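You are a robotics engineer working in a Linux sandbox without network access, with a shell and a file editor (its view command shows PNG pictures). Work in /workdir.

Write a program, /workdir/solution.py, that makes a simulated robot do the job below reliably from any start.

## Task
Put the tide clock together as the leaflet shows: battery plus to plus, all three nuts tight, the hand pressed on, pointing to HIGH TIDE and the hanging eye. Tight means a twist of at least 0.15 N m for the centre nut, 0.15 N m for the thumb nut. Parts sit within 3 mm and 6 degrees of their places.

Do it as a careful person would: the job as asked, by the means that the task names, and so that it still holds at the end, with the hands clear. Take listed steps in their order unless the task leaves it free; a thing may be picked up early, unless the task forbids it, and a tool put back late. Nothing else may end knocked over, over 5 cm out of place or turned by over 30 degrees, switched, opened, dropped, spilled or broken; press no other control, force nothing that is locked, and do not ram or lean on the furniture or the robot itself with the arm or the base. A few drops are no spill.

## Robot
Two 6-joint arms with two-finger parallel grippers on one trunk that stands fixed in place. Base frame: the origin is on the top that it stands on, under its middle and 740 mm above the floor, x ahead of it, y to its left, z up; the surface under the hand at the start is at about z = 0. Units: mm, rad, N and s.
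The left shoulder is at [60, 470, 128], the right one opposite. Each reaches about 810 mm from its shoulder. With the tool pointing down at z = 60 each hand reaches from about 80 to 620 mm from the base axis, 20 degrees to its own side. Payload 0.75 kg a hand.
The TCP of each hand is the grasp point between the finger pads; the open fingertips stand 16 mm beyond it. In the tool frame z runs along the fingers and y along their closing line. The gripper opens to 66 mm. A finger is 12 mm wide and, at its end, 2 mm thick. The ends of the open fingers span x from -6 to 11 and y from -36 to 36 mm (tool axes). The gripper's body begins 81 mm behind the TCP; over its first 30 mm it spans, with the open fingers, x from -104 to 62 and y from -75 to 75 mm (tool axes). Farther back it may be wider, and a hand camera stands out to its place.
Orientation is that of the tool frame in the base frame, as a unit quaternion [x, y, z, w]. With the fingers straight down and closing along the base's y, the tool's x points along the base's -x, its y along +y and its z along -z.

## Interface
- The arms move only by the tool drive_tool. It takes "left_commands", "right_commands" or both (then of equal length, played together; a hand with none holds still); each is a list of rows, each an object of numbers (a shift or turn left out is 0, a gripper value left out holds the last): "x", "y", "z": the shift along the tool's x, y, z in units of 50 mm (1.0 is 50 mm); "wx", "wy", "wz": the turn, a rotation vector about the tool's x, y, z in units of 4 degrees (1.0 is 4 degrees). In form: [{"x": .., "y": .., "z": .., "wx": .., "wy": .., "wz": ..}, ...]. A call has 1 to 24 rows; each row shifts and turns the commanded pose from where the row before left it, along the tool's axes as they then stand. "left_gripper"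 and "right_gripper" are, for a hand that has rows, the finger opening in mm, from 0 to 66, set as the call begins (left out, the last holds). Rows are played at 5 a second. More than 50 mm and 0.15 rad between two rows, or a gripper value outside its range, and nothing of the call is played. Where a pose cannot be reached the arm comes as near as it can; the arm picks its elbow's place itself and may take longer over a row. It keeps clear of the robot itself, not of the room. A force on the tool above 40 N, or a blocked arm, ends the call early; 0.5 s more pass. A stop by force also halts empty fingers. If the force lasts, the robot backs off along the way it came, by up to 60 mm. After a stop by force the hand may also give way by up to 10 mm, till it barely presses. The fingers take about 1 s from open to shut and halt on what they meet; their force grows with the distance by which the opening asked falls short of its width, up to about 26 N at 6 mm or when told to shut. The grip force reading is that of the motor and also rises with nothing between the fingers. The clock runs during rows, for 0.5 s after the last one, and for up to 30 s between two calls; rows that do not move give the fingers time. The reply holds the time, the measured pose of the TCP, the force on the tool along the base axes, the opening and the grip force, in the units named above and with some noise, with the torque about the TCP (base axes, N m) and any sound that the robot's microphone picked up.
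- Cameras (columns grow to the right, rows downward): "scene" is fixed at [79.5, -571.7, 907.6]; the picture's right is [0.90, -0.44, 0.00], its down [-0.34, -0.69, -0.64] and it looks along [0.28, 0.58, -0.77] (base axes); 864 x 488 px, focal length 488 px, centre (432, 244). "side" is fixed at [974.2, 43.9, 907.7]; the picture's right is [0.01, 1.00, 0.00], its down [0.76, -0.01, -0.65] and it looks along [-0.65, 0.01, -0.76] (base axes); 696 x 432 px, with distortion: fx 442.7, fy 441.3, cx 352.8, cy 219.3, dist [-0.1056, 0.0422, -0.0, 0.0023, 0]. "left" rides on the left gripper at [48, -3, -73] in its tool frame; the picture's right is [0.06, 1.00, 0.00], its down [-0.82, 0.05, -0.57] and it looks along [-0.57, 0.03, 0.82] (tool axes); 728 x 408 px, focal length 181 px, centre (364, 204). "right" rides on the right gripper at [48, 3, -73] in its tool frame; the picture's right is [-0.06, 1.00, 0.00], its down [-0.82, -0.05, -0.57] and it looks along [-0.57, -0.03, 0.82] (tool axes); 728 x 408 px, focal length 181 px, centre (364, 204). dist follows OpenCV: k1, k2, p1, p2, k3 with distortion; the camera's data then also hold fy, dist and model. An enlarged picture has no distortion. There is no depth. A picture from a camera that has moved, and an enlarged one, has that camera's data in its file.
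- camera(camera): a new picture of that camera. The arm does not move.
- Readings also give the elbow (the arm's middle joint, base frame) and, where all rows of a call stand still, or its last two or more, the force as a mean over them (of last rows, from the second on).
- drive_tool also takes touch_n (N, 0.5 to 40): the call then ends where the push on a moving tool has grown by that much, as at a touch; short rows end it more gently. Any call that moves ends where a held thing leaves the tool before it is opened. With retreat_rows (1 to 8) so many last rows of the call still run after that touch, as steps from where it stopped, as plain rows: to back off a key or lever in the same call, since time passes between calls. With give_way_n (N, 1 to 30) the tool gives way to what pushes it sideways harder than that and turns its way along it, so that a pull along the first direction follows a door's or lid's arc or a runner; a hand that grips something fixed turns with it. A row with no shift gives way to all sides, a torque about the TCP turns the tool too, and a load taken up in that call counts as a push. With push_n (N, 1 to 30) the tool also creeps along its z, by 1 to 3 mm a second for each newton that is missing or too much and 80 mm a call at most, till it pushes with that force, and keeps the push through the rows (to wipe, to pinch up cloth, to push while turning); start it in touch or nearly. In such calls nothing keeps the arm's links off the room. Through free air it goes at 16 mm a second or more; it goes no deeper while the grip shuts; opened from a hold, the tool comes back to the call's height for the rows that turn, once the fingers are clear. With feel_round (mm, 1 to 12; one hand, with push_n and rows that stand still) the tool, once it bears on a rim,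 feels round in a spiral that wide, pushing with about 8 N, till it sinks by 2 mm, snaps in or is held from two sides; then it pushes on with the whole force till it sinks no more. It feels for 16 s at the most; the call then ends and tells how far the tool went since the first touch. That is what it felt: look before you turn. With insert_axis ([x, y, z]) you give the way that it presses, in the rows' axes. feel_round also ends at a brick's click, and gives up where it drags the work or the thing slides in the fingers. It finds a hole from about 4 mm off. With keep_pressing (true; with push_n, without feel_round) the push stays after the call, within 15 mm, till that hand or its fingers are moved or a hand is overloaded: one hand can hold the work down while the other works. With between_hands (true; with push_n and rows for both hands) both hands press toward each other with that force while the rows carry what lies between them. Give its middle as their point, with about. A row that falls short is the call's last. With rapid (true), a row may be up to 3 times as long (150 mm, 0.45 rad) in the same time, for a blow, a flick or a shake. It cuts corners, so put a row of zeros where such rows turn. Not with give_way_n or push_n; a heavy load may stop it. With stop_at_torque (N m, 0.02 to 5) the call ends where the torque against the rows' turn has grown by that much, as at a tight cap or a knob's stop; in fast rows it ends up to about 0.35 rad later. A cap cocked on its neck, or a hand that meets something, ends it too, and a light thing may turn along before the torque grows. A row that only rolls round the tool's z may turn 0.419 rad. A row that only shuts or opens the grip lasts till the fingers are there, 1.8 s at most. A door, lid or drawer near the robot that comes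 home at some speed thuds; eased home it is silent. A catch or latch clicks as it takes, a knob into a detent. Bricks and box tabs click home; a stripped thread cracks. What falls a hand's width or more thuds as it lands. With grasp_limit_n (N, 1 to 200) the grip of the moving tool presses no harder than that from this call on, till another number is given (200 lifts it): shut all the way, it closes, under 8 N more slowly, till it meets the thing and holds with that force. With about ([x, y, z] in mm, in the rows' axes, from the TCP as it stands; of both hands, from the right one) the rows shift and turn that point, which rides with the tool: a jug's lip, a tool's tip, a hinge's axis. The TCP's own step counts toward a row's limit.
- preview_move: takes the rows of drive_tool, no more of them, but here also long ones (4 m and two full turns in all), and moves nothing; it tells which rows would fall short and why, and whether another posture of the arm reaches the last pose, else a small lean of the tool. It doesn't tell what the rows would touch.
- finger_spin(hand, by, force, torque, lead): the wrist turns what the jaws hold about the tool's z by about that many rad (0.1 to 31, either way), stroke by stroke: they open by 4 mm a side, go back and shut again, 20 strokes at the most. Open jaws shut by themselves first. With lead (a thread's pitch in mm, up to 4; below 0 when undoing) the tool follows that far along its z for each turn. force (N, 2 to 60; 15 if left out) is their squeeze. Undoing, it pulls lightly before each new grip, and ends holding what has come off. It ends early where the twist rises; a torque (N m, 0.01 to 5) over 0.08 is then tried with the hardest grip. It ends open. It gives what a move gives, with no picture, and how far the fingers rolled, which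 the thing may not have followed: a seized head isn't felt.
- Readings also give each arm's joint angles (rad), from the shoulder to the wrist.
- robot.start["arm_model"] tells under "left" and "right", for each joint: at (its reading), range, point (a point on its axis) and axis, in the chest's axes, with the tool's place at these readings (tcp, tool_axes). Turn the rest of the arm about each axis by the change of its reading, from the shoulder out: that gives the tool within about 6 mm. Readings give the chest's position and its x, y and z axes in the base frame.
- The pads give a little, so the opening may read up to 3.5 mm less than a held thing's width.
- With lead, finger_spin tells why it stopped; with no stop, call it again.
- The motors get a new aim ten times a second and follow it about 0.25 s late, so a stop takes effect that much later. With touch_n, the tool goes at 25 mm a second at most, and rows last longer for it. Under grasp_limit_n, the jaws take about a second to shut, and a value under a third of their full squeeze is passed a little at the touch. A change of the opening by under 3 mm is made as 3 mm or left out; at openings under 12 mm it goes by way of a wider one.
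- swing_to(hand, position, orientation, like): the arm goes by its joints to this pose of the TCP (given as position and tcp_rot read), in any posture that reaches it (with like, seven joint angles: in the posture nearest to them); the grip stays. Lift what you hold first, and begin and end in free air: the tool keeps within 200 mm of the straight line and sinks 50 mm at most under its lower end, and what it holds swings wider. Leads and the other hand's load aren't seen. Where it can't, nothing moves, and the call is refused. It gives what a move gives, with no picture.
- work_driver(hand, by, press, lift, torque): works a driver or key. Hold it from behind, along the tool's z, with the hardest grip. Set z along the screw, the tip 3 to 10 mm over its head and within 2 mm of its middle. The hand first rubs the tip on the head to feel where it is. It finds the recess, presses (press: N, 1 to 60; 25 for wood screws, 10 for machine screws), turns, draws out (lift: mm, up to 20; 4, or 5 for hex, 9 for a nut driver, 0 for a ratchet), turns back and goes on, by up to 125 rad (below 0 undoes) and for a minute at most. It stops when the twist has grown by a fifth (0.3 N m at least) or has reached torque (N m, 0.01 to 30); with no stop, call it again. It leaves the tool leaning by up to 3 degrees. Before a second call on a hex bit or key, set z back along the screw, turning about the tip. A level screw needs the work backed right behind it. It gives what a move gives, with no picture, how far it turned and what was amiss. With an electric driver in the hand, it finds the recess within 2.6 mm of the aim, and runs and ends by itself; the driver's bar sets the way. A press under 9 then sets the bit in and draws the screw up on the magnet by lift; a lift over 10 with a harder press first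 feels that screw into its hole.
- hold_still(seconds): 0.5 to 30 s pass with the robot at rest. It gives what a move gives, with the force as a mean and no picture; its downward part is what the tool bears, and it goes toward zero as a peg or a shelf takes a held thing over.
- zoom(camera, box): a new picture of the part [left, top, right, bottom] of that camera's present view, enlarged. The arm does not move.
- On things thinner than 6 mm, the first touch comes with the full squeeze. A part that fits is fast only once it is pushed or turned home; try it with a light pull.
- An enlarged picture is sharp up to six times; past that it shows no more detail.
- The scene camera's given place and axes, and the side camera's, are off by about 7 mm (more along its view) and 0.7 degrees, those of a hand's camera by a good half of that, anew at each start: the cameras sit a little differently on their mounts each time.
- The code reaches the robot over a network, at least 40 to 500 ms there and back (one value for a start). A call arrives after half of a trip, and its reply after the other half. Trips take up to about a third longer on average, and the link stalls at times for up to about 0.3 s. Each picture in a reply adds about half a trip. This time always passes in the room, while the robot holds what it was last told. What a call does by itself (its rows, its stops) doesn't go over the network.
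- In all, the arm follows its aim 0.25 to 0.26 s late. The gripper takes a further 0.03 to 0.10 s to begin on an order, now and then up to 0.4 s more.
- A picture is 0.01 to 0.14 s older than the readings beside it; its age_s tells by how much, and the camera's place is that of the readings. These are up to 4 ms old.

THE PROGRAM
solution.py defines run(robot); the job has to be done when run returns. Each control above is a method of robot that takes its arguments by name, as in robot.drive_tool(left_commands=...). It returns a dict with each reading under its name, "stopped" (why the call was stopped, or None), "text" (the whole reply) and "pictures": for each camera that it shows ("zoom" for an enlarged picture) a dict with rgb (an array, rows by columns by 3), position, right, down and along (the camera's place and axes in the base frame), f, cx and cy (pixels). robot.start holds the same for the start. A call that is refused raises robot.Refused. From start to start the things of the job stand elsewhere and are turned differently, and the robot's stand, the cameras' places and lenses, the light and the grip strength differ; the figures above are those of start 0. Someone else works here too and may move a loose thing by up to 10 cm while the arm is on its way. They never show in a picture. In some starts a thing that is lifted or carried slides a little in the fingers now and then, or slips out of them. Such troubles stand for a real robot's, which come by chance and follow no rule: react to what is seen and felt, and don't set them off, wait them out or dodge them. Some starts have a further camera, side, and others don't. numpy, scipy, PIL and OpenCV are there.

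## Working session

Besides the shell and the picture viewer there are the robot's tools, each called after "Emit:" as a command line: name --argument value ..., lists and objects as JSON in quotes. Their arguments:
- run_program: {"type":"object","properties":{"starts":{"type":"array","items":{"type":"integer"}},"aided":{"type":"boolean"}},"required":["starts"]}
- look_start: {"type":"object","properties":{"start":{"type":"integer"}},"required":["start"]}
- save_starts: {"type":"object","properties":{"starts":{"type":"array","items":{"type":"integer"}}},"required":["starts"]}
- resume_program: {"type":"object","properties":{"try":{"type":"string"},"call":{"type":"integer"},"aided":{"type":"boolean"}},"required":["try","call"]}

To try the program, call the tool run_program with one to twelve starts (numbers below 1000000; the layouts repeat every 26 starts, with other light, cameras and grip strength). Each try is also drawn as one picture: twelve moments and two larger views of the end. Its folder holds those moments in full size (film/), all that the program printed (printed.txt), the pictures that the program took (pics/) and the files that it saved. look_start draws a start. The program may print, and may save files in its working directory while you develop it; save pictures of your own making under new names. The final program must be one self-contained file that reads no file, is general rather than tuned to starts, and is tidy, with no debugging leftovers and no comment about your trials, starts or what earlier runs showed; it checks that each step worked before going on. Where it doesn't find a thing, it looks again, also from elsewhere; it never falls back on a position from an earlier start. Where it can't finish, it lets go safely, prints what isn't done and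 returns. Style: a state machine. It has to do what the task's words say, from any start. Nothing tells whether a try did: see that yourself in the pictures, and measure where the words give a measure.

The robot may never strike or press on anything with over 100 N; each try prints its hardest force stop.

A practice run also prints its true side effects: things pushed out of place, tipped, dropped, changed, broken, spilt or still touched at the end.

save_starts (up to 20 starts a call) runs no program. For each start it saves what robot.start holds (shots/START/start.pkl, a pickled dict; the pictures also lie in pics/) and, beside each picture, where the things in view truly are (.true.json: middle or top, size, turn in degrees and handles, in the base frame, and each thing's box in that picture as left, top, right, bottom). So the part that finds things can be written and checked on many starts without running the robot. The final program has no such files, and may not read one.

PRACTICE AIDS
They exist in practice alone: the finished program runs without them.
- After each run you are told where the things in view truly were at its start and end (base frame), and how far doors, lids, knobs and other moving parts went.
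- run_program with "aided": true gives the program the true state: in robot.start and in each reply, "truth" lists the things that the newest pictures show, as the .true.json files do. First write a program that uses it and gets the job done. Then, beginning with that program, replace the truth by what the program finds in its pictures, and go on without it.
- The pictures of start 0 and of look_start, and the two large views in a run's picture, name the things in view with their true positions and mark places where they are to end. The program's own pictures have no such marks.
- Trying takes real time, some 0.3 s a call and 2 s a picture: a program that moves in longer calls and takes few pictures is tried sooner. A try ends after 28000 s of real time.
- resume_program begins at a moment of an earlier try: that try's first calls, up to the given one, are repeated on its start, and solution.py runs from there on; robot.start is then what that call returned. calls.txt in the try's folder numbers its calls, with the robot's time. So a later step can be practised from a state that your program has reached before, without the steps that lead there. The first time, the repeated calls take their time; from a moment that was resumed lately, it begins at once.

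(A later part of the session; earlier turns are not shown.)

```bash
cd /workdir && cat src/d_search.py src/f_calib.py; cat dev/harness.py dev/hooks.py
```

```text
# ------------------------------------------------------- recognising things

TABLE_LOW, TABLE_HIGH = np.array([-30, -620]), np.array([700, 740])
LEDGES = (0, 18, 38)        # heights at which a dropped part may lie: the table, the back, the dial
CLEAR = 0.6                 # a fit of this merit leaves no doubt


def tint(name, rgb, level):
    """How well colours, from 0 to 1, answer to a name; `level` is the table's brightness."""
    if name[0] == "-":
        return 1 - tint(name[1:], rgb, level)
    r, g, b = np.moveaxis(np.log(rgb + 8), -1, 0)
    red, yellow, light = r - g, g - b, rgb[..., 1] / level
    return {"table": lambda: ramp(yellow - red, 0.06, 0.13) * ramp(red, 0.06, 0.01) * ramp(light, 1.75, 1.5),
            "grey": lambda: ramp(abs(yellow - red), 0.2, 0.1) * ramp(abs(red + yellow - 0.1), 0.4, 0.25),
            "red": lambda: ramp(red - yellow, 0.15, 0.4),
            "blue": lambda: ramp(red + yellow, 0, -0.15),
            "warm": lambda: np.maximum(ramp(red + yellow, 0.22, 0.42) * ramp(yellow, 0.12, 0.24), ramp(r, 5.4, 5.5)),
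            "brass": lambda: np.maximum(ramp(yellow - red, 0.15, 0.3) * ramp(yellow, 0.22, 0.35), ramp(g, 5.4, 5.5)),
            "wood": lambda: ramp(red, 0.17, 0.28) * ramp(abs(yellow - red), 0.3, 0.17),
            "dark": lambda: ramp(light, 1.05, 0.65),
            "light": lambda: ramp(light, 0.85, 1.15)}[name]()


def table_level(view):
    rgb = view.smooth[::6, ::6].reshape(-1, 3)
    green = rgb[tint("table", rgb, 255) > 0.5, 1]
    return np.median(np.r_[green[green > 50], np.full(100, 120.0)])


class TopView:
    """A view redrawn as seen from above, true to scale at one height. Rows run along x."""

    def __init__(self, view, level, cell, low=None, high=None):
        if low is None:
            corners = view.on_level(grid([0, 1], [0, 1], [0])[:, :2] * view.size, level)[:, :2]
            low, high = (np.clip(c, TABLE_LOW, TABLE_HIGH) for c in (corners.min(0), corners.max(0)))
        x, y = np.meshgrid(*(np.arange(a, b + cell, cell) for a, b in zip(low, high)), indexing="ij")
        self.points = np.dstack([x, y, 0 * x + level])
        pixels = view.project(self.points).astype(np.float32)
        blur = 0.4 * cell * view.f / max(view.T[2, 3] - level, 60)
        source = cv2.GaussianBlur(view.smooth, (0, 0), blur) if blur > 0.8 else view.smooth
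        self.rgb = cv2.remap(source, pixels, None, cv2.INTER_LINEAR, borderMode=cv2.BORDER_REPLICATE)
        u, v = np.meshgrid(*(np.arange(0, n, 8) for n in view.size))
        clear = view.shows(view.on_level(np.c_[u.ravel(), v.ravel()], level), border=-1).reshape(u.shape)
        self.shown = cv2.remap(clear.astype(np.float32), pixels / 8, None, cv2.INTER_LINEAR) > 0.99

    def edges(self, directions=8):
        """For each direction across an edge, how clearly such an edge passes near each cell."""
        gx, gy = (cv2.Sobel(self.rgb, cv2.CV_32F, *order, scale=1 / 8) for order in ((0, 1), (1, 0)))
        xx, yy, xy = ((a * b).sum(2) for a, b in ((gx, gx), (gy, gy), (gx, gy)))
        power = xx + yy + 1e-6
        clear = self.shown * power / (power + 12)
        return [cv2.dilate(clear * ramp(((xx - yy) * np.cos(a) + 2 * xy * np.sin(a)) / power, 0.55, 0.9),
                           np.ones((2, 2))) for a in angles(directions)]


def likely_poses(view, part, count, guise=0, lift=0.0):
    """Where the part's outline and colours match best: (score, [poses]) for each place."""
    cell, poses = max(1.25, part.extent / 60), part.guises[guise]
    top, level = TopView(view, part.level + lift, cell), table_level(view)
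    pad = int(part.extent * 1.2 / cell) + 2
    layers = top.edges() + [np.where(top.shown, tint(name, top.rgb, level), 0.25) for name, _ in part.patches]
    layers = np.pad(np.array(layers, np.float32), ((0, 0), (pad, pad), (pad, pad)))

    def probes(T):
        points, tangents = part.shape.seen_from(apply(inv(T), 1e4 * Z))
        near = np.abs(apply(T, points)[:, 2]) < 6 + 15 * (guise or part.is_nut)
        some = np.flatnonzero(near)[np.linspace(0, near.sum() - 1, 48).astype(int)]
        along = tangents[some] @ T[:2, :3].T
        direction = np.round(np.arctan2(along[:, 0], -along[:, 1]) * 8 / np.pi).astype(int) % 8
        groups = [(direction, points[some])]
        groups += [(np.full(len(p), 8 + i), p) for i, (_, p) in enumerate(part.patches_at(T))]
        return [np.c_[layer, np.round(apply(T, p)[:, :2] / cell).astype(int) + pad] @ strides for layer, p in groups]

    def scores(cells, templates):
        return np.array([np.prod([flat[cells[:, None] + group].mean(1) + 0.1 for group in groups], axis=0)
                         for groups in templates])

    flat, strides = layers.ravel(), np.array(layers.strides) // 4
    templates = [probes(T) for T in poses]
    rng = np.random.default_rng(0)
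    blend = [rng.choice(np.concatenate(group), 64) for group in zip(*templates)]
    rough = top.shown[::2, ::2].astype(np.float32)
    rough[rough > 0] = scores(2 * np.argwhere(rough) @ strides[1:], [blend])[0]
    peaks = np.argwhere((rough > 0) & (rough == cv2.dilate(rough, np.ones((5, 5)))))
    peaks = 2 * peaks[np.argsort(-rough[tuple(peaks.T)])[:40]]
    around = np.argwhere(np.ones((9, 9))) - 4
    places = np.clip((peaks[:, None] + around).reshape(-1, 2), 0, np.array(top.shown.shape) - 1)
    if top.shown.sum() < 12000:
        places = np.argwhere(top.shown)
    table = scores(places @ strides[1:], templates)
    found = []
    while len(found) < count and table.size and table.max() > 0:
        near = norm(places - places[table.max(0).argmax()], axis=1) < 8
        ranks = np.argsort(-table[:, near].max(1))[:5]
        spots = top.points[tuple(places[near][table[ranks][:, near].argmax(1)].T)]
        found.append((table.max(), [shift(*p) @ poses[i] for i, p in zip(ranks, spots)]))
        table[:, near] = 0
    return found


def colour_match(views, part, T):
    """How well the part's patches show their colours, from 0 to 1."""
    marks = []
    for name, patch in part.patches_at(T):
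        points = apply(T, patch)
        seen = [tint(name, v.sample(v.project(points)), table_level(v))[v.shows(points)] for v in views]
        marks.append((np.concatenate(seen).sum() + 0.25) / (sum(map(len, seen)) + 0.5))
    return np.prod(ramp(np.array(marks), -0.15, 0.6))


def jittered(T, mm, degrees, count=6):
    """T and some poses around it, for a fit to start from."""
    steps = np.random.default_rng(int(10 * mm)).normal(size=(count, 6)) * np.repeat([mm, degrees * DEG], 3)
    return [T] + [nudge(T, step) for step in steps]


def merit(views, part, found):
    """How well edges and colours bear a fit out. Nuts mirror their surroundings: close up, edges decide."""
    if not found.count:
        return 0.0
    tested, colours = found.count / found.share, colour_match(views, part, found.T)
    edges = found.count / (tested + 15) * (found.balance if part.grasps else 1)
    if len(views) == 1:
        return edges * colours
    facing = sum(len(part.shape.seen_from(apply(inv(found.T), view.T[:3, 3]))[0]) for view in views)
    plausible = ramp(tested / facing, 0.2, 0.5) * ramp(part.lowest(found.T), -7, -3)
    return plausible * edges * (0.9 + 0.1 * colours if part.is_nut else colours)


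def best_fit(views, part, guesses, prior=spread(8, 12)):
    """The merit of the best fit from any of the guesses, and its pose."""
    fits = [fit(views, part.shape, guess, prior, max(4, part.extent / 12)) for guess in guesses]
    return max(((merit(views, part, found), found.T) for found in fits), key=itemgetter(0))


def close_fit(views, part, guess, lifts=(0,)):
    """The part in close views: as it is thought to lie, or else anyhow at one of these heights."""
    def search(guesses, guise, lift):
        shown = [T for view in views for _, poses in likely_poses(view, part, 1, guise, lift) for T in poses]
        mark, T = best_fit(views, part, guesses + shown or [guess])
        if part.is_nut:
            turned = [pose(U, apply(T, part.core)) @ shift(*-part.core) for U in part.guises[guise]]
            mark, T = best_fit(views, part, [T] + turned)
        for mm, degrees in ((2.5, 6), (1.2, 2)):
            mark, T = best_fit(views, part, jittered(T, mm, degrees))
        return mark, T

    best = search([guess], int(part.fallen(guess)), max(apply(guess, part.face)[2] - part.level, 0))
    for lift, guise in product(lifts, range(len(part.guises))):
        if best[0] < CLEAR:
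            best = max(best, search([], guise, lift), key=itemgetter(0))
    for mm in (5, 4, 3, 2):
        if 0.25 < best[0] < CLEAR + 0.15:
            best = max(best, best_fit(views, part, jittered(best[1], mm, 1.5 * mm, 8)), key=itemgetter(0))
    return best


def candidates(views, part, count=6, lifts=()):
    """Poses at which the views may show the part, the best first, with their marks.

    Given heights to look at, it is also looked for as it may lie after a fall.
    """
    found = []
    for lift, guise in product(lifts, range(len(part.guises))) if lifts else [(0, 0)]:
        places = [(*place, view) for view in views for place in likely_poses(view, part, 4, guise, lift)]
        places.sort(key=itemgetter(0), reverse=True)
        for score, poses, view in places[:count]:
            if score > 0.3 * places[0][0]:
                mark, T = best_fit([view], part, poses, spread(4, 8))
                found.append((mark * score ** 0.25, T))
    found.sort(key=itemgetter(0), reverse=True)
    return [(mark, T) for i, (mark, T) in enumerate(found)
            if all(norm((apply(T, part.face) - apply(U, part.face))[:2]) > 16 for _, U in found[:i])]


# ------------------------------------------------------------- calibration

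class Sighting:
    """A shape's pose in the camera's frame, with weights for a least-squares fit."""

    def __init__(self, view, found):
        self.q, self.T = view.q, inv(view.T) @ found.T
        doubt = np.linalg.inv(found.information + spread(100, 100)) + np.linalg.inv(spread(0.12, 0.05))
        self.weights = np.linalg.cholesky(np.linalg.inv(doubt)).T

    def misses(self, camera, T):
        return self.weights @ between(T, camera @ self.T)


def sight_fingers(arm, rng):
    view = arm.look(apply(arm.tool, [(3, -40, 8), (3, 40, 8)]), 14)
    view.screens = []
    fits = [fit([view], view.fingers, view.tool @ shift(*rng.normal(size=3) * 4), spread(8, 0.4), 5)
            for _ in range(20)]
    found = max(fits, key=lambda f: f.count)
    return Sighting(view, found) if found.share > 0.85 else None


def sight_back(view, back, rng):
    guesses = [back.T] + [T for _, poses in likely_poses(view, back, 1) for T in poses[:3]]
    for mm, degrees in ((0, 0), (3, 2), (8, 4)):
        starts = [nudge(T, rng.normal(size=6) * np.repeat([mm, degrees * DEG], 3)) for T in guesses * (1 + mm // 2)]
        found = max((fit([view], back.shape, T, spread(15, 4), 6) for T in starts), key=lambda f: f.count)
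        found = max((fit([view], back.shape, T, spread(50, 20)) for T in jittered(found.T, 1.5, 1, 3)),
                    key=lambda f: f.count)
        if found.share > 0.78 and found.count > 200:
            return Sighting(view, found)
    return None


def fit_errors(arm, fingers, sightings, back, freedom):
    """Fit the arm's errors so that all its pictures agree on where the back is."""
    def moved(x):
        return back @ upright((freedom * x[0], freedom * x[1], 0), freedom * x[2] / 200)

    def misses(x):
        arm.set_errors(x[3:] * ERROR_SIZES)
        T = moved(x)
        return np.concatenate([x, fingers.misses(arm.mount, np.eye(4)),
                               *(s.misses(arm.tool_at(s.q) @ arm.mount, T) for s in sightings)])

    x = least_squares(misses, np.r_[0, 0, 0, arm.errors / ERROR_SIZES], loss="soft_l1", f_scale=2,
                      max_nfev=15, ftol=1e-4).x
    misfit = np.abs(misses(x)[len(x) + 6:]).reshape(-1, 6).max(1)
    return moved(x), misfit


def calibration_poses(arm, point):
    """Free poses that look at the point, each as unlike the ones before as can be."""
    draws = np.random.default_rng(0).uniform([190, -np.pi, -0.15, -0.25], [330, np.pi, 0.7, 0.25], (400, 4))
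    poses = [T for T in (arm.vantage(point, *draw) for draw in draws)
             if (q := arm.joints_for(T)) is not None and 0.45 < q[4] < 1.85 and abs(q[3]) < 1.2 and q[2] > 0.7
             and T[2, 3] > 125 and arm.clearance(T, OPEN) > 35]
    joints = np.array([arm.joints_for(T) for T in poses]).reshape(-1, 6) * [3, 1.5, 1.5, 1, 1, 0.5]
    gaps = 10 - norm(joints - np.median(joints, axis=0), axis=1)
    for _ in poses:
        best = gaps.argmax()
        gaps = np.minimum(gaps, norm(joints - joints[best], axis=1))
        yield poses[best]


# ======================= dev harness =======================
import pickle as _pk,os as _os,time as _time,json as _json,sys as _sys,traceback as _tb,io as _io
np.set_printoptions(precision=2,suppress=True,linewidth=220);cv2.setNumThreads(1)
Shape.traced=[];Shape.__getstate__=lambda s:{**s.__dict__,"traced":[]}
_out=None;_H={}
def log(*a): print(f"[{_H['r'].n} {_H['r'].t:.0f}]",*a,file=_out)
D6=np.array([1,1,1,1/DEG,1/DEG,1/DEG])
def P(T): return None if T is None else np.r_[T[:3,3],yaw_of(T)/DEG,tilt_of(T)/DEG]
class _R:
    def __init__(s,r): s.r=r;s.start=r.start;s.Refused=r.Refused;s.n=0;s.t=0;s.truth=[];s.last=r.start
    def __getattr__(s,n):
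        def f(**k):
            s.n+=1;r=getattr(s.r,n)(**k);s.t=r.get('t',s.t)
            if r.get('truth'): s.truth=r['truth']
            if 'left_position' in r: s.last=r
            ex={a:b for a,b in r.items() if not a.startswith(('left_','right_','chest')) and a not in('t','text','pictures','truth') and b and 'joints allow' not in a and 'stops so' not in a and not a.startswith('stopped in')}
            if ex and n!='zoom': log('   <',n,str(ex).replace('; the commanded pose is now the measured one','').replace('tool went since the first touch','went'))
            return r
        return f
def truth(name): return [[round(x) for x in (*t['centre'],t.get('yaw'))] for t in _H['r'].truth if name in t['name'] and 'board' not in t['name']]
def _overlay(view,items):
    im=view.rgb[...,::-1].copy()
    for k,(shape,T) in enumerate(items):
        Q,_=shape.seen_from(apply(inv(T),view.T[:3,3]));Q=apply(T,Q)
        for u in view.project(Q[view.shows(Q)]): cv2.circle(im,(int(u[0]*16),int(u[1]*16)),9,[(0,255,0),(255,0,255)][k%2],-1,cv2.LINE_AA,4)
    return im
def snap(tag,views,items):
    _os.makedirs('o',exist_ok=True)
    for v in views: cv2.imwrite(f"o/{v.n:04d}_{tag.replace(' ','')}.jpg",_overlay(v,items),[1,92])
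class _Pk(_pk.Pickler):
    def persistent_id(s,o):
        if isinstance(o,_R): return ('robot',)
        if isinstance(o,type) and globals().get(o.__name__) is o and o.__module__==Job.__module__: return ('class',o.__name__)
        if isinstance(o,State): return ('state',o.name)
        if isinstance(o,View): return ('view',{k:v for k,v in o.__dict__.items() if k not in('rgb','smooth')})
class _Up(_pk.Unpickler):
    def persistent_load(s,i):
        if i[0]=='robot': return _H.get('r')
        if i[0]=='class': return globals()[i[1]]
        if i[0]=='state': return State.__members__.get(i[1],State.CHECK)
        v=View.__new__(View);v.__dict__=i[1];v.rgb=cv2.imread(v.file)[...,::-1].copy();v.smooth=cv2.GaussianBlur(v.rgb.astype(np.float32),(0,0),.8);return v
def dump(o,path):
    _os.makedirs(_os.path.dirname(path),exist_ok=True)
    with open(path,'wb') as f: _Pk(f).dump(o)
def undump(path): return _Up(open(path,'rb')).load()
def hook(owner,name,after=None,before=None):
    old=getattr(owner,name) if owner else globals()[name]
    def new(*a,**k):
        if before: before(*a,**k)
        r=old(*a,**k)
        if after: after(r,*a,**k)
        return r
    setattr(owner,name,new) if owner else globals().__setitem__(name,new)
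def _pic(v,arm,box):
    v.n=_H['r'].n;_os.makedirs('v',exist_ok=True);v.file=_os.path.abspath(f'v/{v.n:04d}.png');cv2.imwrite(v.file,v.rgb[...,::-1]);_H['views']=_H.get('views',[])[-1:]+[v]
def refresh(job):
    b=job.bench
    for old,new in zip([b.back,b.leaflet,*b.boards,*b.parts],[make_back(),make_leaflet(),make_board(),make_board(),*make_parts()]):
        keep={k:old.__dict__[k] for k in('T','in_hand','mounted','seat','fast','failed_grasps') if k in old.__dict__};old.__class__=new.__class__;old.__dict__={**old.__dict__,**new.__dict__,**keep}
    for p in b.parts:
        if p.seat is not None: p.seat=pose(p.seat,p.seats[0][:3,3])
    b.back.shape.carry([(p.shape,p.seat) for p in b.parts if p.mounted])
    fresh=Job(_H['r'])
    for a,f in((job,fresh),(b,fresh.bench),*zip(b.arms,fresh.bench.arms)):
        for k,v in f.__dict__.items(): a.__dict__.setdefault(k,v)
RESUME=None;STOP=lambda job:False;EXPERIMENT=None
def run(robot):
    global _out
    _out=open('out.txt','w',1);r=_H['r']=_R(robot);hook(Arm,'picture',_pic);hooks()
    if RESUME:
        job=undump(RESUME);r.n=int(_os.path.basename(RESUME).split('_')[0]);refresh(job)
        for a in job.bench.arms: q=a.q;a.note(robot.start);log('resume dq',(a.q-q)*1e3)
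    else: job=Job(r)
    _H['job']=job
    try:
        if EXPERIMENT: EXPERIMENT(job)
        while job.state is not State.END:
            name=job.part.name.replace(' ','') if job.part else ''
            log('=====',job.state.name,name,f'cpu {_time.process_time():.0f}');dump(job,f'ck/{r.n}_{job.state.name}_{name}.pkl')
            if STOP(job): break
            job.step()
    except Exception:
        log(_tb.format_exc());print(_tb.format_exc()[-600:])
    print('calls',r.n,'t',round(r.t),job.state.name,job.part and job.part.name)
def hooks():
    J=lambda:_H['job']
    hook(None,'fit_errors',lambda r,arm,f,S,*a: len(S)>=9 and not dump((arm.side,f,S,r[0],arm.errors),f'd/calib_{arm.side}.pkl') and log('calib',arm.side,P(r[0]),r[1],arm.errors/ERROR_SIZES))
    hook(None,'candidates',lambda r,v,p,*a,**k: log('cand',p.name,[(round(float(m),2),apply(T,p.face).round().tolist()) for m,T in r[:3]]))
    def rel(b,p,T): s=b.nearest_seat(p,T);return between(b.back.T@pose(p=s[:3,3]),T@pose(s.T))*D6
    def insp(T,b,p,g):
        V=_H['views'];log('inspect',p.name,P(T),'marks',np.array(_H['marks'][-2:]),truth(p.name),*(('off',rel(b,p,T),truth('back')) if T is not None and len(p.seats) and b.offset(p,T)[0]<15 else ()));snap('insp'+p.name,V,[(p.shape,g if T is None else T)]);dump((V,p.name,g,T),f"d/{V[0].n}_insp.pkl")
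    hook(None,'close_fit',lambda r,*a:_H.__setitem__('marks',_H.get('marks',[])[-5:]+[r[0]]))
    hook(Bench,'inspect',insp,lambda *a:_H.__setitem__('marks',[]))
    def gl(ok,b,arm,t,*a):
        V=_H['views'][-1:];f=fit(V,t.shape,t.T,spread(.1,.1),.5);log('glance',t.name,ok,round(f.share,2),f.count,*((apply(inv(b.back.T),t.T[:3,3]),truth(t.name),truth('dial'),truth('back')) if J().state.name=='SCREW' and t.is_nut else (between(_H['gT'],t.T)*D6,)));snap('gl'+t.name,V,[(t.shape,t.T)]);dump((V,t.name,_H['gT'],t.T),f"d/{V[0].n}_gl.pkl")
    hook(Bench,'glance',gl,lambda b,arm,t,*a:_H.__setitem__('gT',t.T))
    def bs(ok,b,arm):
        V=_H['views'][-1:];t=b.back;f=fit(V,t.shape,t.T,spread((1,1,.05),.003),2);log('stands',ok,round(f.share,2),f.count,between(_H['gT'],t.T)[:3],truth('back'));snap('stands',V,[(t.shape,t.T)]);dump((V,t.name,_H['gT'],t.T),f"d/{V[0].n}_bs.pkl")
    hook(Bench,'back_stands',bs,lambda b,arm:_H.__setitem__('gT',b.back.T))
    def guard(nm):
        old=getattr(Job,nm)
        def new(j):
            try: return old(j)
            except Exception as e:
                if not isinstance(e,Trouble): log('BUG',_tb.format_exc())
                raise
        setattr(Job,nm,new)
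    for s in State:
        if s is not State.END: guard(s.name.lower())
    def wl(ok,b,arm):
        V=_H['views'][-1:];p=arm.held;f=fit(V,p.shape,V[0].tool@p.in_hand,spread(.1,.1),.5);log('load',p.name,round(f.share,2),'change',between(_H['ih'],p.in_hand)*D6,'vs plan',between(np.eye(4),p.in_hand@J().plan.grasp.T)*D6,'w',arm.opening);snap('load'+p.name,V,[(p.shape,V[0].tool@p.in_hand)]);dump((V,p.name,_H['ih'],p.in_hand),f"d/{V[0].n}_load.pkl")
    hook(Bench,'watch_load',wl,lambda b,arm:_H.__setitem__('ih',arm.held.in_hand))
    hook(Arm,'descend',lambda r,a,T,*x,**k: log('descend',a.side,between(T@shift(z=16),a.tool@shift(z=16))*D6,'F',a.force))
    hook(Job,'plan_pick',lambda r,j: log('plan',j.part.name,'relay' if j.plan.seat is None else 'direct',round(float(j.plan.cost),2),j.plan.arm.side,'lean',round(j.plan.grasp.lean/DEG),j.plan.opening,P(j.plan.place)))
    def off(a):
        p=a.held;b=J().bench;return ('off',rel(b,p,a.tool@p.in_hand)) if p and J().plan.seat is not None else ('tip',apply(inv(b.back.T)@a.tool,(0,0,16)))
    _H['off']=off
    for nm in('bear','roll','twist'): hook(Arm,nm,lambda r,a,*x,nm=nm,**k: log(nm,*[round(float(v),2) for v in x if np.isscalar(v)],*off(a),'F',a.force,'Mz',a.torque[2],'lag',round((a.aim-a.q)[5]*1e3),'w',a.opening,r or ''))
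    hook(Arm,'sink',None,lambda a,T:log('  stage0',*off(a),a.force))
    hook(Arm,'grip',lambda r,a,o,*x,**k: log('grip',round(o),a.opening))
    hook(Arm,'drive',lambda r,a,*x,**k: _sys._getframe(2).f_code.co_name in('sink','bear') and log('  stage',_sys._getframe(2).f_code.co_name,*off(a),a.force))
    class T2(Trouble):
        def __init__(s,m): super().__init__(m[:90]);log('TROUBLE',m[:150])
    globals()['Trouble']=T2
```

```bash
cd /workdir && cat src/e_arm.py
```

```text
# -------------------------------------------------------------------- arms

CAMERA_MOUNT = {"left": pose(turn([-0.48981, -0.46165, 1.4598]), [47.6, -2.85, -73]),
                "right": pose(turn([-0.46949, -0.49722, 1.57475]), [47.6, 2.85, -73])}
CAMERA_F, CAMERA_SIZE = 181.0, np.array([728, 408])
ERROR_SIZES = np.r_[10, 3, 2, 0.005, 0.012, 0.012,       # the arm's foot
                    0.008, 0.04, 0.04, 0.04,             # zeros of the elbow and wrist joints
                    5, 5, 5, 0.006, 0.006, 0.006]        # the camera on its mount
ROW_NAMES, ROW_UNITS = ("x", "y", "z", "wx", "wy", "wz"), np.repeat([50, 4 * DEG], 3)
OPEN, HOVER, RUN_UP = 66, 50, 22
FINGERTIPS = np.array([(3.4, -10, 16), (3.4, 10, 16)])
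WIND_UP = np.array([0.015, -0.07, -0.035, 0.035, 0.06, 0.025])      # takes every joint past its slack
LIFT = np.array([0, -0.036, -0.016, 0, 0.009, 0])                   # how the joints lag on the way up
CREEP = np.array([0, 0, 0, 0, 0.003, 0])                            # and in a slow descent


def above(T, height):
    """A tool pose raised within the plane of its fingers."""
    return shift(*height * unit(Z - T[2, 1] * T[:3, 1])) @ T


class Trouble(Exception):
    """A step did not work out; the state machine decides how to go on."""


class Arm:
    """One arm with its camera. Poses are true ones: the readings, corrected by calibration."""

    def __init__(self, robot, side, obstacles):
        self.robot, self.side, self.obstacles = robot, side, obstacles
        self.other, self.held, self.adrift, self.parked = None, None, True, False
        self.set_errors(0 * ERROR_SIZES)
        self.note(robot.start)
        self.aim, self.trail, self.tare, self.heard_snap = self.q, np.zeros(6), 0.0, False
        self.home = pointing_down(SHOULDER[side] + (260, 0, 110))

    # ---- where it is

    def set_errors(self, errors):
        foot = shift(*SHOULDER[self.side])
        self.errors = errors
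        self.base = nudge(foot, errors[:6]) @ inv(foot)
        self.zeros = np.r_[0, 0, errors[6:10]]
        self.mount = nudge(np.eye(4), errors[10:]) @ CAMERA_MOUNT[self.side]

    def tool_at(self, q):
        return self.base @ forward(self.side, q + self.zeros)

    @property
    def tool(self):
        return self.tool_at(self.q)

    def joints_for(self, T):
        q = inverse(self.side, inv(self.base) @ T)
        return q - self.zeros if q is not None and within_limits(q - self.zeros) else None

    def note(self, reply):
        """Take the readings; the tool's pose sharpens the coarser joint angles."""
        def read(name):
            return np.array(reply[f"{self.side}_{name}"], float)

        q = np.delete(read("joint angles"), 2) * JOINT_SIGNS[self.side]
        T = forward(self.side, q)
        weights = np.repeat([0.04, 2.5], 3)
        miss = np.r_[read("position") - T[:3, 3],
                     rotvec(Rotation.from_quat(read("tcp_rot")).as_matrix() @ T[:3, :3].T)]
        J = jacobian(self.side, q, T[:3, 3]) * weights[:, None]
        self.q = q + np.linalg.solve(J.T @ J + np.eye(6), J.T @ (miss * weights))
        self.opening, self.force, self.torque = float(read("grip_width")), read("wrist_force"), read("moment")

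    def call(self, control, **arguments):
        try:
            reply = getattr(self.robot, control)(**arguments)
        except self.robot.Refused as refusal:
            raise Trouble(f"{control} was refused: {refusal}")
        self.heard_snap |= "snap" in str(reply.get("heard"))
        if f"{self.side}_position" in reply:
            for arm in (self, self.other):
                arm.note(reply)
                if reply["stopped"]:
                    arm.aim, arm.adrift = arm.q, True
        return reply

    # ---- keeping clear

    def clearance(self, T, opening, ignore=(), load=None):
        """The least room in mm around the gripper, the forearm and the load."""
        q = self.joints_for(T)
        if q is None:
            return -np.inf
        points, room = gripper_points(round(opening))
        elbow, wrist = (F[:3, 3] for F in link_frames(self.side, q)[1:3])
        points = np.r_[apply(T, points), np.linspace(elbow, wrist, 9)]
        room = np.r_[room, np.full(9, 45)]
        if load is not None:
            points, room = np.r_[points, apply(T, load)], np.r_[room, np.zeros(len(load))]
        least = (points[:, 2] - room).min()
        for thing in self.obstacles:
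            if thing.T is not None and thing not in ignore:
                near = norm(points - thing.T[:3, 3], axis=1) < thing.extent + room + 40
                if near.any():
                    gaps = thing.shape.distance(apply(inv(thing.T), points[near]))
                    least = min(least, (gaps - room[near]).min())
        return least

    def steps(self, a, b, mm, angle):
        """Joint positions from a to b, so close that no step exceeds mm or angle."""
        count = 1
        while True:
            path = np.linspace(a, b, count + 1)
            poses = [forward(self.side, q) for q in path]
            moves = np.array([between(A, B) for A, B in zip(poses, poses[1:])])
            excess = max(norm(moves[:, :3], axis=1).max() / mm, norm(moves[:, 3:], axis=1).max() / angle,
                         np.abs(b - a).max() / count / (2 * angle))
            if excess <= 1:
                return list(path[1:])
            count = max(count + 1, int(count * excess))

    def raised(self, T, height):
        """Joint angles for a pose higher up, drawn in toward the shoulder if need be."""
        inward = unit((SHOULDER[self.side] - T[:3, 3]) * [1, 1, 0])
        tries = (self.joints_for(shift(*pull * inward) @ above(T, height)) for pull in range(0, 130, 3))
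        return next((q for q in tries if q is not None), None)

    def route(self, T):
        """Waypoints to T that keep clear of everything: straight, over the top, or round."""
        load = apply(self.held.in_hand, self.held.shape.points[::6]) if self.held else None

        def room(q):
            return self.clearance(self.tool_at(q), self.opening, load=load)

        goal = self.joints_for(T)
        if goal is None:
            return None
        here = np.clip(self.q, JOINT_LOW + 1e-3, JOINT_HIGH - 1e-3)
        needed = min(22, room(here) - 2, room(goal) - 2)
        ends = [[], *([self.raised(P, max(z - P[2, 3], 0)) for P in (self.tool, T)] for z in (140, 220))]
        routes = ends + [[a, via, b] for a, b in ends[1:]
                         for via in (np.r_[a[:5], b[5]], np.r_[b[:5], a[5]], self.joints_for(self.home))
                         if a is not None and b is not None]
        for vias in routes:
            stops = [here, *(q for q in vias if q is not None), goal]
            if all(room(q) > needed for a, b in zip(stops, stops[1:]) for q in self.steps(a, b, 25, 0.25)):
                return stops[1:]
        return None

    # ---- moving

    def drive(self, aims, opening=None):
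        """Command these joint positions, one per row. Returns why it stopped, if it did."""
        poses = [forward(self.side, q) for q in (self.aim, *aims)]
        rows = [dict(zip(ROW_NAMES, (between(A, B) / ROW_UNITS).tolist())) for A, B in zip(poses, poses[1:])]
        options = {} if opening is None else {f"{self.side}_gripper": float(opening)}
        for first in range(0, len(rows), 24):
            reply = self.call("drive_tool", **{f"{self.side}_commands": rows[first:first + 24]}, **options)
            stopped = reply["stopped"] or ("out of reach" if "out of reach" in reply["text"] else None)
            if stopped:
                self.aim, self.adrift = self.q, True
                return stopped
        self.aim = aims[-1]

    def move(self, aims):
        if stopped := self.drive(aims):
            raise Trouble(f"the {self.side} arm was stopped: {stopped}")

    def swing(self, q):
        """A move by the joints, after which the commanded pose is known for sure."""
        T = forward(self.side, q)
        reply = self.call("swing_to", hand=self.side, position=T[:3, 3].tolist(),
                          orientation=Rotation.from_matrix(T[:3, :3]).as_quat().tolist(),
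                          like=np.insert(q * JOINT_SIGNS[self.side], 2, 0).tolist())
        if reply["stopped"]:
            raise Trouble(f"the {self.side} arm was stopped: {reply['stopped']}")
        self.aim, self.adrift = q, False

    def travel(self, T, rest=2):
        """Go through free air to T and rest there for so many rows; the other arm makes room."""
        if T is not self.home:
            self.other.park()
        route, self.parked = self.route(T), False
        if route is None:
            raise Trouble(f"the {self.side} arm has no free way to {T[:3, 3].round()}")
        path = [q + LIFT for a, b in zip([self.q, *route], route) for q in self.steps(a, b, 42, 0.13)]
        if self.adrift:
            self.swing(path[0])
        self.move(self.steps(self.aim, path[0], 42, 0.13) + path[1:] + path[-1:] * rest)

    def hover(self, T, height):
        top = self.raised(T, height)
        self.travel(T if top is None else self.tool_at(top), rest=4)

    def park(self):
        if not self.parked or self.tool[2, 3] < self.home[2, 3] - 60:
            self.travel(self.home, rest=0)
            self.parked = True

    def reach(self, T):
        q = self.joints_for(T)
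        if q is None:
            raise Trouble(f"the {self.side} arm can't reach {T[:3, 3].round()}")
        return q

    def with_wrist_at(self, T, angle, centre):
        """Pose T turned about its z through one of its points till the wrist stands at an angle."""
        q = inverse(self.side, inv(self.base) @ T)
        if q is None:
            raise Trouble(f"the {self.side} arm can't reach {T[:3, 3].round()}")
        return T @ shift(*centre) @ spin(Z, angle + self.zeros[5] - q[5]) @ shift(*-centre)

    def rise(self, height, rest=2):
        """Draw straight back, the way the fingers came."""
        start, path = self.tool, [self.aim]
        for stage in np.linspace(0, height, int(height / 14) + 2):
            if (q := self.raised(start, stage)) is not None:
                path += self.steps(path[-1], q + self.trail + LIFT, 42, 0.13)
        self.move(path[1:] + path[-1:] * rest)
        if self.tool[2, 3] < start[2, 3] + height - 25:
            raise Trouble(f"the {self.side} hand doesn't come free")

    def column(self, T, heights):
        """Commands that bring the tool down through these heights over T.

        Far out the shoulder would have to turn back on the way, and would stick:
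        there it stays as it is, and the other joints make up for it.
        """
        goal, aims = self.reach(T), []
        for height in heights:
            q = self.raised(T, height)
            backward = np.sign(height) * max(np.sign(height) * (q[1] - goal[1]), 0)
            J = jacobian(self.side, q, forward(self.side, q)[:3, 3]) * np.repeat([1, 200], 3)[:, None]
            others = np.linalg.lstsq(np.delete(J, 1, axis=1), J[:, 1] * backward, rcond=None)[0]
            aims.append(q + np.insert(others, 1, -backward) + self.trail)
        return aims

    def descend(self, T):
        """Come down onto T so that every joint arrives from the same side each time."""
        path = self.column(T, (RUN_UP, RUN_UP / 2, 0, 0, 0))
        wound = path[0] + WIND_UP
        stops = [self.aim, self.q + LIFT, path[0] + LIFT, wound]
        run_in = [q for a, b, mm in zip(stops, stops[1:], (42, 20, 42)) for q in self.steps(a, b, mm, 0.13)]
        self.move([*run_in, *np.linspace(wound, path[0], 4)[:-1], *path])

    def miss(self, T, points=FINGERTIPS):
        """How far points of the tool are from where pose T has them: sideways, and up or down."""
        gaps = apply(self.tool, points) - apply(T, points)
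        return np.array([norm(gaps[:, :2], axis=1).max(), abs(gaps[:, 2].mean())])

    @property
    def push(self):
        return self.force[2] - self.tare

    def lower(self, T, tolerance, points=FINGERTIPS):
        """Bring the tool to T. The joints stick, so a miss is mended by coming down anew."""
        self.heard_snap = False
        if self.miss(T).max() > 25:
            self.trail = np.zeros(6)
            self.descend(above(T, 20))
            self.trail, self.tare = self.aim - self.q, self.force[2]
        for i in range(10):
            self.descend(T)
            if self.push > 12:
                raise Trouble(f"the {self.side} hand met something")
            if np.all(self.miss(T, points) < np.multiply(tolerance, 1 + max(i - 2, 0) / 6)):
                break
            self.trail = self.trail + np.clip(self.reach(T) - self.q, -0.03, 0.03) / min(1.3 + i / 2, 2.5)

    def sink(self, T):
        """Go on straight down to T and a little beyond, in stages, till the tool is held up."""
        start = self.tool[2, 3] - T[2, 3]
        heights = np.linspace(start, -6, int(max(start, 0) / 6) + 3)
        aims = self.column(above(T, start), heights - start)
        for height, q in zip(heights[1:], aims[1:] + (self.aim - aims[0] + CREEP)):
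            stopped = self.drive([q] * 3)
            if stopped or self.push > 5 or self.tool[2, 3] - T[2, 3] > height + 6:
                break

    def bear(self, force):
        """Lean on what the tool stands on with so many N, or till it snaps in."""
        for _ in range(8):
            missing = min((10 if self.heard_snap else force) - self.push, 8)
            rates = jacobian(self.side, self.q, apply(forward(self.side, self.q), 12 * Z))[2] / 1000
            aim = self.aim - missing * rates / JOINT_STIFFNESS
            if missing < 2 or self.drive([(self.aim + aim) / 2] + [aim] * 3):
                break

    def withdraw(self):
        """Ease off, open the fingers a little, draw them back, and open them wide."""
        if self.tool[2, 3] < 120:
            self.drive(self.steps(self.aim, self.q + self.trail, 10, 0.1))
            self.grip(min(self.opening + 11, OPEN))
            self.rise(HOVER + 10)
        if self.opening < OPEN - 3:
            self.grip(OPEN)

    def let_go(self):
        self.held.T, self.held = self.tool @ self.held.in_hand, None
        self.withdraw()

    def set_down(self):
        """Lower the load, if there is one, onto whatever is under it."""
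        if self.held:
            self.sink(above(self.tool, -self.held.lowest(self.tool @ self.held.in_hand)))
            self.let_go()

    def roll(self, angle, opening=None, step=0.4):
        """Set the fingers, then turn the wrist alone; above 0 is clockwise, seen from above."""
        aims = np.linspace(self.aim, self.aim + angle * np.eye(6)[5], int(abs(angle) / step) + 2)
        return self.drive(list(aims), opening)

    def twist(self, angle, axle):
        """Turn the tool slowly clockwise about the z of a frame that rides on it."""
        A = self.tool_at(self.aim) @ axle
        turns = np.linspace(0, -angle, int(abs(angle) / 0.13) + 2)[1:]
        aims = [self.reach(A @ spin(Z, a) @ inv(axle)) for a in turns]
        self.move(aims + aims[-1:] * 3)

    def grip(self, opening, rows=1):
        self.drive([self.aim] * rows, opening)

    # ---- looking

    def picture(self, box):
        low = np.clip(np.round(box[:2]), 0, CAMERA_SIZE - 40)
        high = np.clip(np.round(box[2:]), low + 40, CAMERA_SIZE)
        reply = self.call("zoom", camera=self.side, box=[int(edge) for edge in (*low, *high)])
        view = View(reply["pictures"]["zoom"])
        q = inverse(self.side, view.T @ inv(CAMERA_MOUNT[self.side]))
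        view.q = self.q if q is None else q
        view.arm, view.fingers = self, finger_shape(self.opening)
        return self.place(view)

    def place(self, view):
        """Give a picture its camera's pose, by the present calibration."""
        view.tool = self.tool_at(view.q)
        view.T = view.tool @ self.mount
        view.screens = [(view.fingers, view.tool, 1.0 if self.errors.any() else 8.0)]
        return view

    def look(self, points, margin):
        """An enlarged picture of these points and so many mm around them."""
        c = apply(inv(self.tool @ self.mount), np.atleast_2d(points))
        depth = np.maximum(c[:, 2:], 30)
        low = (CAMERA_F * (c[:, :2] - margin) / depth).min(0)
        high = (CAMERA_F * (c[:, :2] + margin) / depth).max(0)
        middle, half = (low + high + CAMERA_SIZE) / 2, np.maximum((high - low) / 2, CAMERA_SIZE / 12)
        return self.picture(np.r_[middle - half, middle + half])

    def vantage(self, point, distance, yaw, lean=0.0, aside=0.0):
        """The tool pose from which the camera sees a point clear of the fingers."""
        T = pointing_down(0 * Z, yaw, lean)
        return shift(*(point - apply(T, self.mount[:3, 3] + distance * unit(np.array([-0.22, aside, 1]))))) @ T
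```

```bash
cd /workdir && cat src/g_bench.py
```

```text
# --------------------------------------------------------------- the bench

SURVEY_SPOTS = {"right": [(x, -220, 0) for x in (510, 320, 130)],
                "left": [(x, 420, 0) for x in (130, 320, 510)] + [(x, 120, 0) for x in (510, 320, 130)]}


class Bench:
    """The arms, the things on the table, and the ways of finding out where they are."""

    def __init__(self, robot):
        self.stand = Thing("stand", stand_shape(), 2000, np.eye(4))
        self.leaflet, self.back = make_leaflet(), make_back()
        self.boards, self.parts = [make_board(), make_board()], make_parts()
        self.dial, self.centre_nut = self.parts[2:4]
        self.things = [self.stand, self.leaflet, self.back, *self.boards, *self.parts]
        self.arms = left, right = [Arm(robot, side, self.things) for side in ("left", "right")]
        left.other, right.other = right, left
        self.views = []

    def lookalikes(self, part):
        """The other loose nuts: from afar one may be taken for another."""
        nuts = [nut for nut in self.parts if nut.is_nut and not nut.mounted]
        return [nut for nut in nuts if part in nuts and nut is not part and nut.T is not None]

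    def nearest_seat(self, part, T):
        return min(part.seats, key=lambda seat: norm(between(self.back.T @ seat, T)[3:]))

    def offset(self, part, T):
        """How pose T differs from the part's seat: mm aside, mm above, tilt and turn."""
        seat = self.back.T @ self.nearest_seat(part, T)
        height = (apply(T, part.guides) - apply(seat, part.guides))[:, 2].max()
        return norm((T - seat)[:2, 3]), height, tilt_of(T @ inv(seat)), yaw_of(T @ inv(seat))

    def set_mounted(self, part, mounted):
        """A mounted part counts as a piece of the back."""
        if mounted:
            part.seat, part.T = self.nearest_seat(part, part.T), None
        else:
            part.T = self.back.T @ part.seat
        part.mounted = mounted
        self.back.shape.carry([(p.shape, p.seat) for p in self.parts if p.mounted])

    def arm_for(self, point):
        return min(self.arms, key=lambda arm: norm(point - SHOULDER[arm.side]))

    def screen(self, views, target):
        """Mark in the views what the other known things cover."""
        open_to_view = (target, *self.boards, *self.lookalikes(target))
        covers = [(t.shape, t.T, 1.5) for t in self.things if t.T is not None and t not in open_to_view]
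        for view in views:
            view.screens = view.screens[:1] + covers
            held = view.arm.held
            if held and held is not target:
                view.screens.append((held.shape, view.tool @ held.in_hand, 1.5))
        return views

    def peer(self, target, spot, radius, distance, aside=0.0):
        """Take a camera to where it has a clear view of the spot, and look."""
        arms = sorted(self.arms, key=lambda arm: norm(spot - SHOULDER[arm.side]))
        for lean, farther, arm, turned in product((0, 0.25, 0.5), (1, 1.35, 1.8), arms,
                                                  (0, 0.6, -0.6, 1.2, -1.2, 2, -2)):
            way = spot - SHOULDER[arm.side]
            T = arm.vantage(spot, distance * farther, np.arctan2(way[1], way[0]) + turned, lean, aside)
            eye = apply(T, arm.mount[:3, 3])
            blocked = self.stand.shape.hides(spot[None] + 60 * unit(eye - spot), eye, -10)[0]
            if not blocked and arm.clearance(T, OPEN) > 25 and arm.route(T):
                arm.travel(T, rest=4)
                return self.screen([arm.look(spot, radius)], target)[0]
        raise Trouble(f"no camera can get a view of {spot.round()}")

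    def survey(self):
        """Picture the whole table from high up."""
        self.views = []
        for arm in self.arms[::-1]:
            high = shift(z=90) @ arm.home
            arm.travel(high, rest=0)
            for spot in SURVEY_SPOTS[arm.side]:
                for lean, yaw in product((0, 0.2, 0.4, 0.6), (0, np.pi, 0.5, -0.5, 1, -1)):
                    T = arm.vantage(np.array(spot), 400, yaw, lean)
                    if arm.clearance(T, OPEN) > 25 and arm.joints_for(T)[4] < 2:
                        arm.travel(T, rest=3)
                        self.views.append(arm.picture(np.array([182, 0, 546, 204])))
                        break
            arm.travel(high, rest=0)

    def find(self, thing, least=0.3):
        """Place a thing by the survey alone."""
        thing.T = next((T for mark, T in candidates(self.screen(self.views, thing), thing, 6 + 6 * thing.is_nut)
                        if mark > least and not (thing.is_nut and self.spoken_for(thing, T))), None)

    def spoken_for(self, nut, T):
        """Whether what looks like a nut here is another nut, or the hanging eye."""
        return self.claims(nut, T) or norm((apply(T, nut.face) - apply(self.back.T, EYE_X * X))[:2]) < 14

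    def claims(self, part, T):
        """The lookalikes that are thought to lie at this pose."""
        return [nut for nut in self.lookalikes(part) if norm((nut.spot - apply(T, part.face))[:2]) < 18]

    def find_fixture(self, thing, least):
        self.find(thing, least)
        if thing.T is None:
            raise Trouble(f"the {thing.name} isn't to be seen")
        thing.T = upright(thing.T[:3, 3] * [1, 1, 0], yaw_of(thing.T))

    def chart(self):
        """Place all things that aren't mounted yet by the survey, the big ones first."""
        loose = sorted((part for part in self.parts if not part.mounted), key=lambda part: -part.extent)
        for part in loose:
            part.T = None
        for view in self.views:
            view.arm.place(view)
        self.find_fixture(self.leaflet, 0.5)
        for board, (_, T) in zip(self.boards, candidates(self.views, self.boards[0], 10)):
            board.T = upright(T[:3, 3] * [1, 1, 0], yaw_of(T))
        for part in loose:
            self.find(part)

    def calibrate(self, arm, freedom):
        """Look at the fingers, then at the back from all sides, and fit the arm's errors."""
        rng = np.random.default_rng(0)
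        back, fingers, sightings = self.back, None, []
        for _, T in zip(range(16), calibration_poses(arm, back.spot)):
            if len(sightings) == 9:
                break
            if not arm.route(T):
                continue
            arm.travel(T, rest=4)
            fingers = fingers or sight_fingers(arm, rng)
            view = arm.look(back.spot, 100 if sightings else 130)
            sighting = sight_back(view, back, rng)
            if fingers and sighting:
                sightings.append(sighting)
                back.T, misfits = fit_errors(arm, fingers, sightings, back.T, freedom)
        if len(sightings) < 5:
            raise Trouble(f"the {arm.side} arm could not be calibrated")

    def near_back(self, T):
        return norm((T - self.back.T)[:2, 3]) < 130

    def possible(self, part, T):
        """No part hovers beside the back, and none lies in the leaflet, which shows pictures of them."""
        hovers = part.lowest(T) > part.level + 8 and not self.near_back(T)
        return not hovers and self.leaflet.shape.distance(apply(inv(self.leaflet.T) @ T, [part.core]))[0] > 6

    def inspect(self, part, guess):
        """Look closely, from two sides, where a part is thought to be. Its pose, if it is there."""
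        spot = apply(guess, part.face)
        aside = 0.28 + 0.008 * max(arm.held.extent if arm.held else 0 for arm in self.arms)
        views = [self.peer(part, spot, part.extent + 14, 150 + part.extent, way * aside) for way in (-1, 1)]
        mark, T = close_fit(views, part, guess, LEDGES if part.seats and self.near_back(guess) else (0,))
        each = min(fit([view], part.shape, T, spread(0.5, 1), 1).share for view in views)
        needed = 0.4 + 0.12 * ramp(norm(apply(T, part.face) - spot), 2, 4)
        if min(mark, each + 0.05) < needed or not self.possible(part, T):
            return None
        rivals = [nut for nut in self.parts if part.is_nut and nut.is_nut and not nut.mounted and nut.name != part.name]
        if rivals and mark < CLEAR + 0.1 and close_fit(views, rivals[0], T)[0] > mark:
            return None
        return part.at_rest(T)

    def leads(self, part):
        """Where to look for a part: where it was, on its seat, around there, on the back, all over the table."""
        def sighted(views, lifts, count):
            found = candidates(views, part, 4 + len(views), lifts)
            return [T for mark, T in found if mark > 0.2 and self.possible(part, T)][:count]

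        def on_back():
            yield from sighted([self.peer(part, self.back.spot, self.back.extent, 230)], LEDGES, 3)

        if part.T is not None:
            yield part.T
            close_by = part.seats and self.near_back(part.T)
            if close_by:
                yield self.back.T @ self.nearest_seat(part, part.T) @ shift(z=part.thread)
            for aside in (-0.1, 0.1):
                yield from sighted([self.peer(part, part.spot, 120 + part.extent, 330, aside)], (0,), 2)
                if close_by and aside < 0:
                    yield from on_back()
        yield from (nut.T for nut in self.lookalikes(part))
        self.survey()
        self.chart()
        yield from sighted(self.screen(self.views, part), (0,), 4)
        if part.seats:
            yield from on_back()

    def locate(self, part):
        for guess in self.leads(part):
            T = self.inspect(part, guess)
            if T is not None:
                for nut in self.claims(part, T):
                    nut.T = part.T
                part.T = T
                return
        raise Trouble(f"the {part.name} isn't to be seen")

    def glance(self, arm, thing, prior, strays):
        """Fit a thing anew from where the arm now stands. Tells whether it is still there."""
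        views = self.screen([arm.look(thing.spot, thing.extent + 4)], thing)
        guesses = [thing.T] + [shift(x, y) @ thing.T for x in strays for y in strays]
        found = max((fit(views, thing.shape, T, prior, 3.5, thing.T) for T in guesses), key=lambda f: f.count)
        if found.share > 0.5:
            thing.T = thing.at_rest(found.T)
        return found.share > 0.5

    def back_stands(self, arm):
        """Whether the back is still where it was. If so, this arm's view of it is the one to go by."""
        back = self.back
        views = self.screen([arm.look(back.spot, back.extent)], back)
        still = fit(views, back.shape, back.T, spread((1, 1, 0.05), 0.003), 2)
        moved = fit(views, back.shape, back.T, spread((10, 10, 0.3), (0.01, 0.01, 8)), 10)
        apart = np.any(np.abs(between(back.T, moved.T)) > np.repeat([2, 3 * DEG], 3))
        if still.share < 0.45 or apart and moved.count > 1.1 * still.count + 10:
            return False
        back.T = nudge(back.T, between(back.T, still.T) * [1, 1, 1, 0, 0, 0] * ramp(still.count, 0, 250))
        return True

    def watch_load(self, arm):
        """See how the held part sits between the fingers."""
        part = arm.held
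        view = arm.look(apply(arm.tool @ part.in_hand, part.shape.points), 8)
        expected, pads = view.tool @ part.in_hand, inv(part.in_hand) @ shift(2, 0, 12)
        found = Fit(expected)
        for mm, degrees, count in ((1, 2, 8), (3, 8, 16), (4, 12, 16), (1.5, 3, 8), (0.7, 1.5, 8)):
            fits = [fit([view], part.shape, T @ inv(pads), spread(4, 8), 3, expected)
                    for T in jittered(found.T @ pads, mm, degrees, count)]
            found = max(found, *fits, key=lambda f: f.count * f.share)
        if found.share < 0.5 or arm.opening < 1:
            raise Trouble(f"the {part.name} isn't to be seen in the fingers")
        part.in_hand = inv(view.tool) @ found.T

    def free_spots(self, radius):
        """Level places where the survey saw nothing and nothing is known to be."""
        tops = [TopView(view, 4, 2, TABLE_LOW, TABLE_HIGH) for view in self.screen(self.views, None)]
        points = tops[0].points
        nearest = np.argmin([norm(points - view.T[:3, 3], axis=2) + 1e4 * ~top.shown
                             for view, top in zip(self.views, tops)], axis=0)
        plain = np.choose(nearest, [top.shown & (np.max(top.edges(), axis=0) < 0.6) for top in tops])
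        room = 2 * cv2.distanceTransform(np.pad(plain, 1).astype(np.uint8), cv2.DIST_L2, 5)[1:-1, 1:-1]
        spots = points[::8, ::8][room[::8, ::8] > radius] * [1, 1, 0]
        for board in self.boards:
            if board.T is not None:
                spots[board.shape.distance(apply(inv(board.T), spots)) < 0, 2] = BOARD_TOP
        return spots
```

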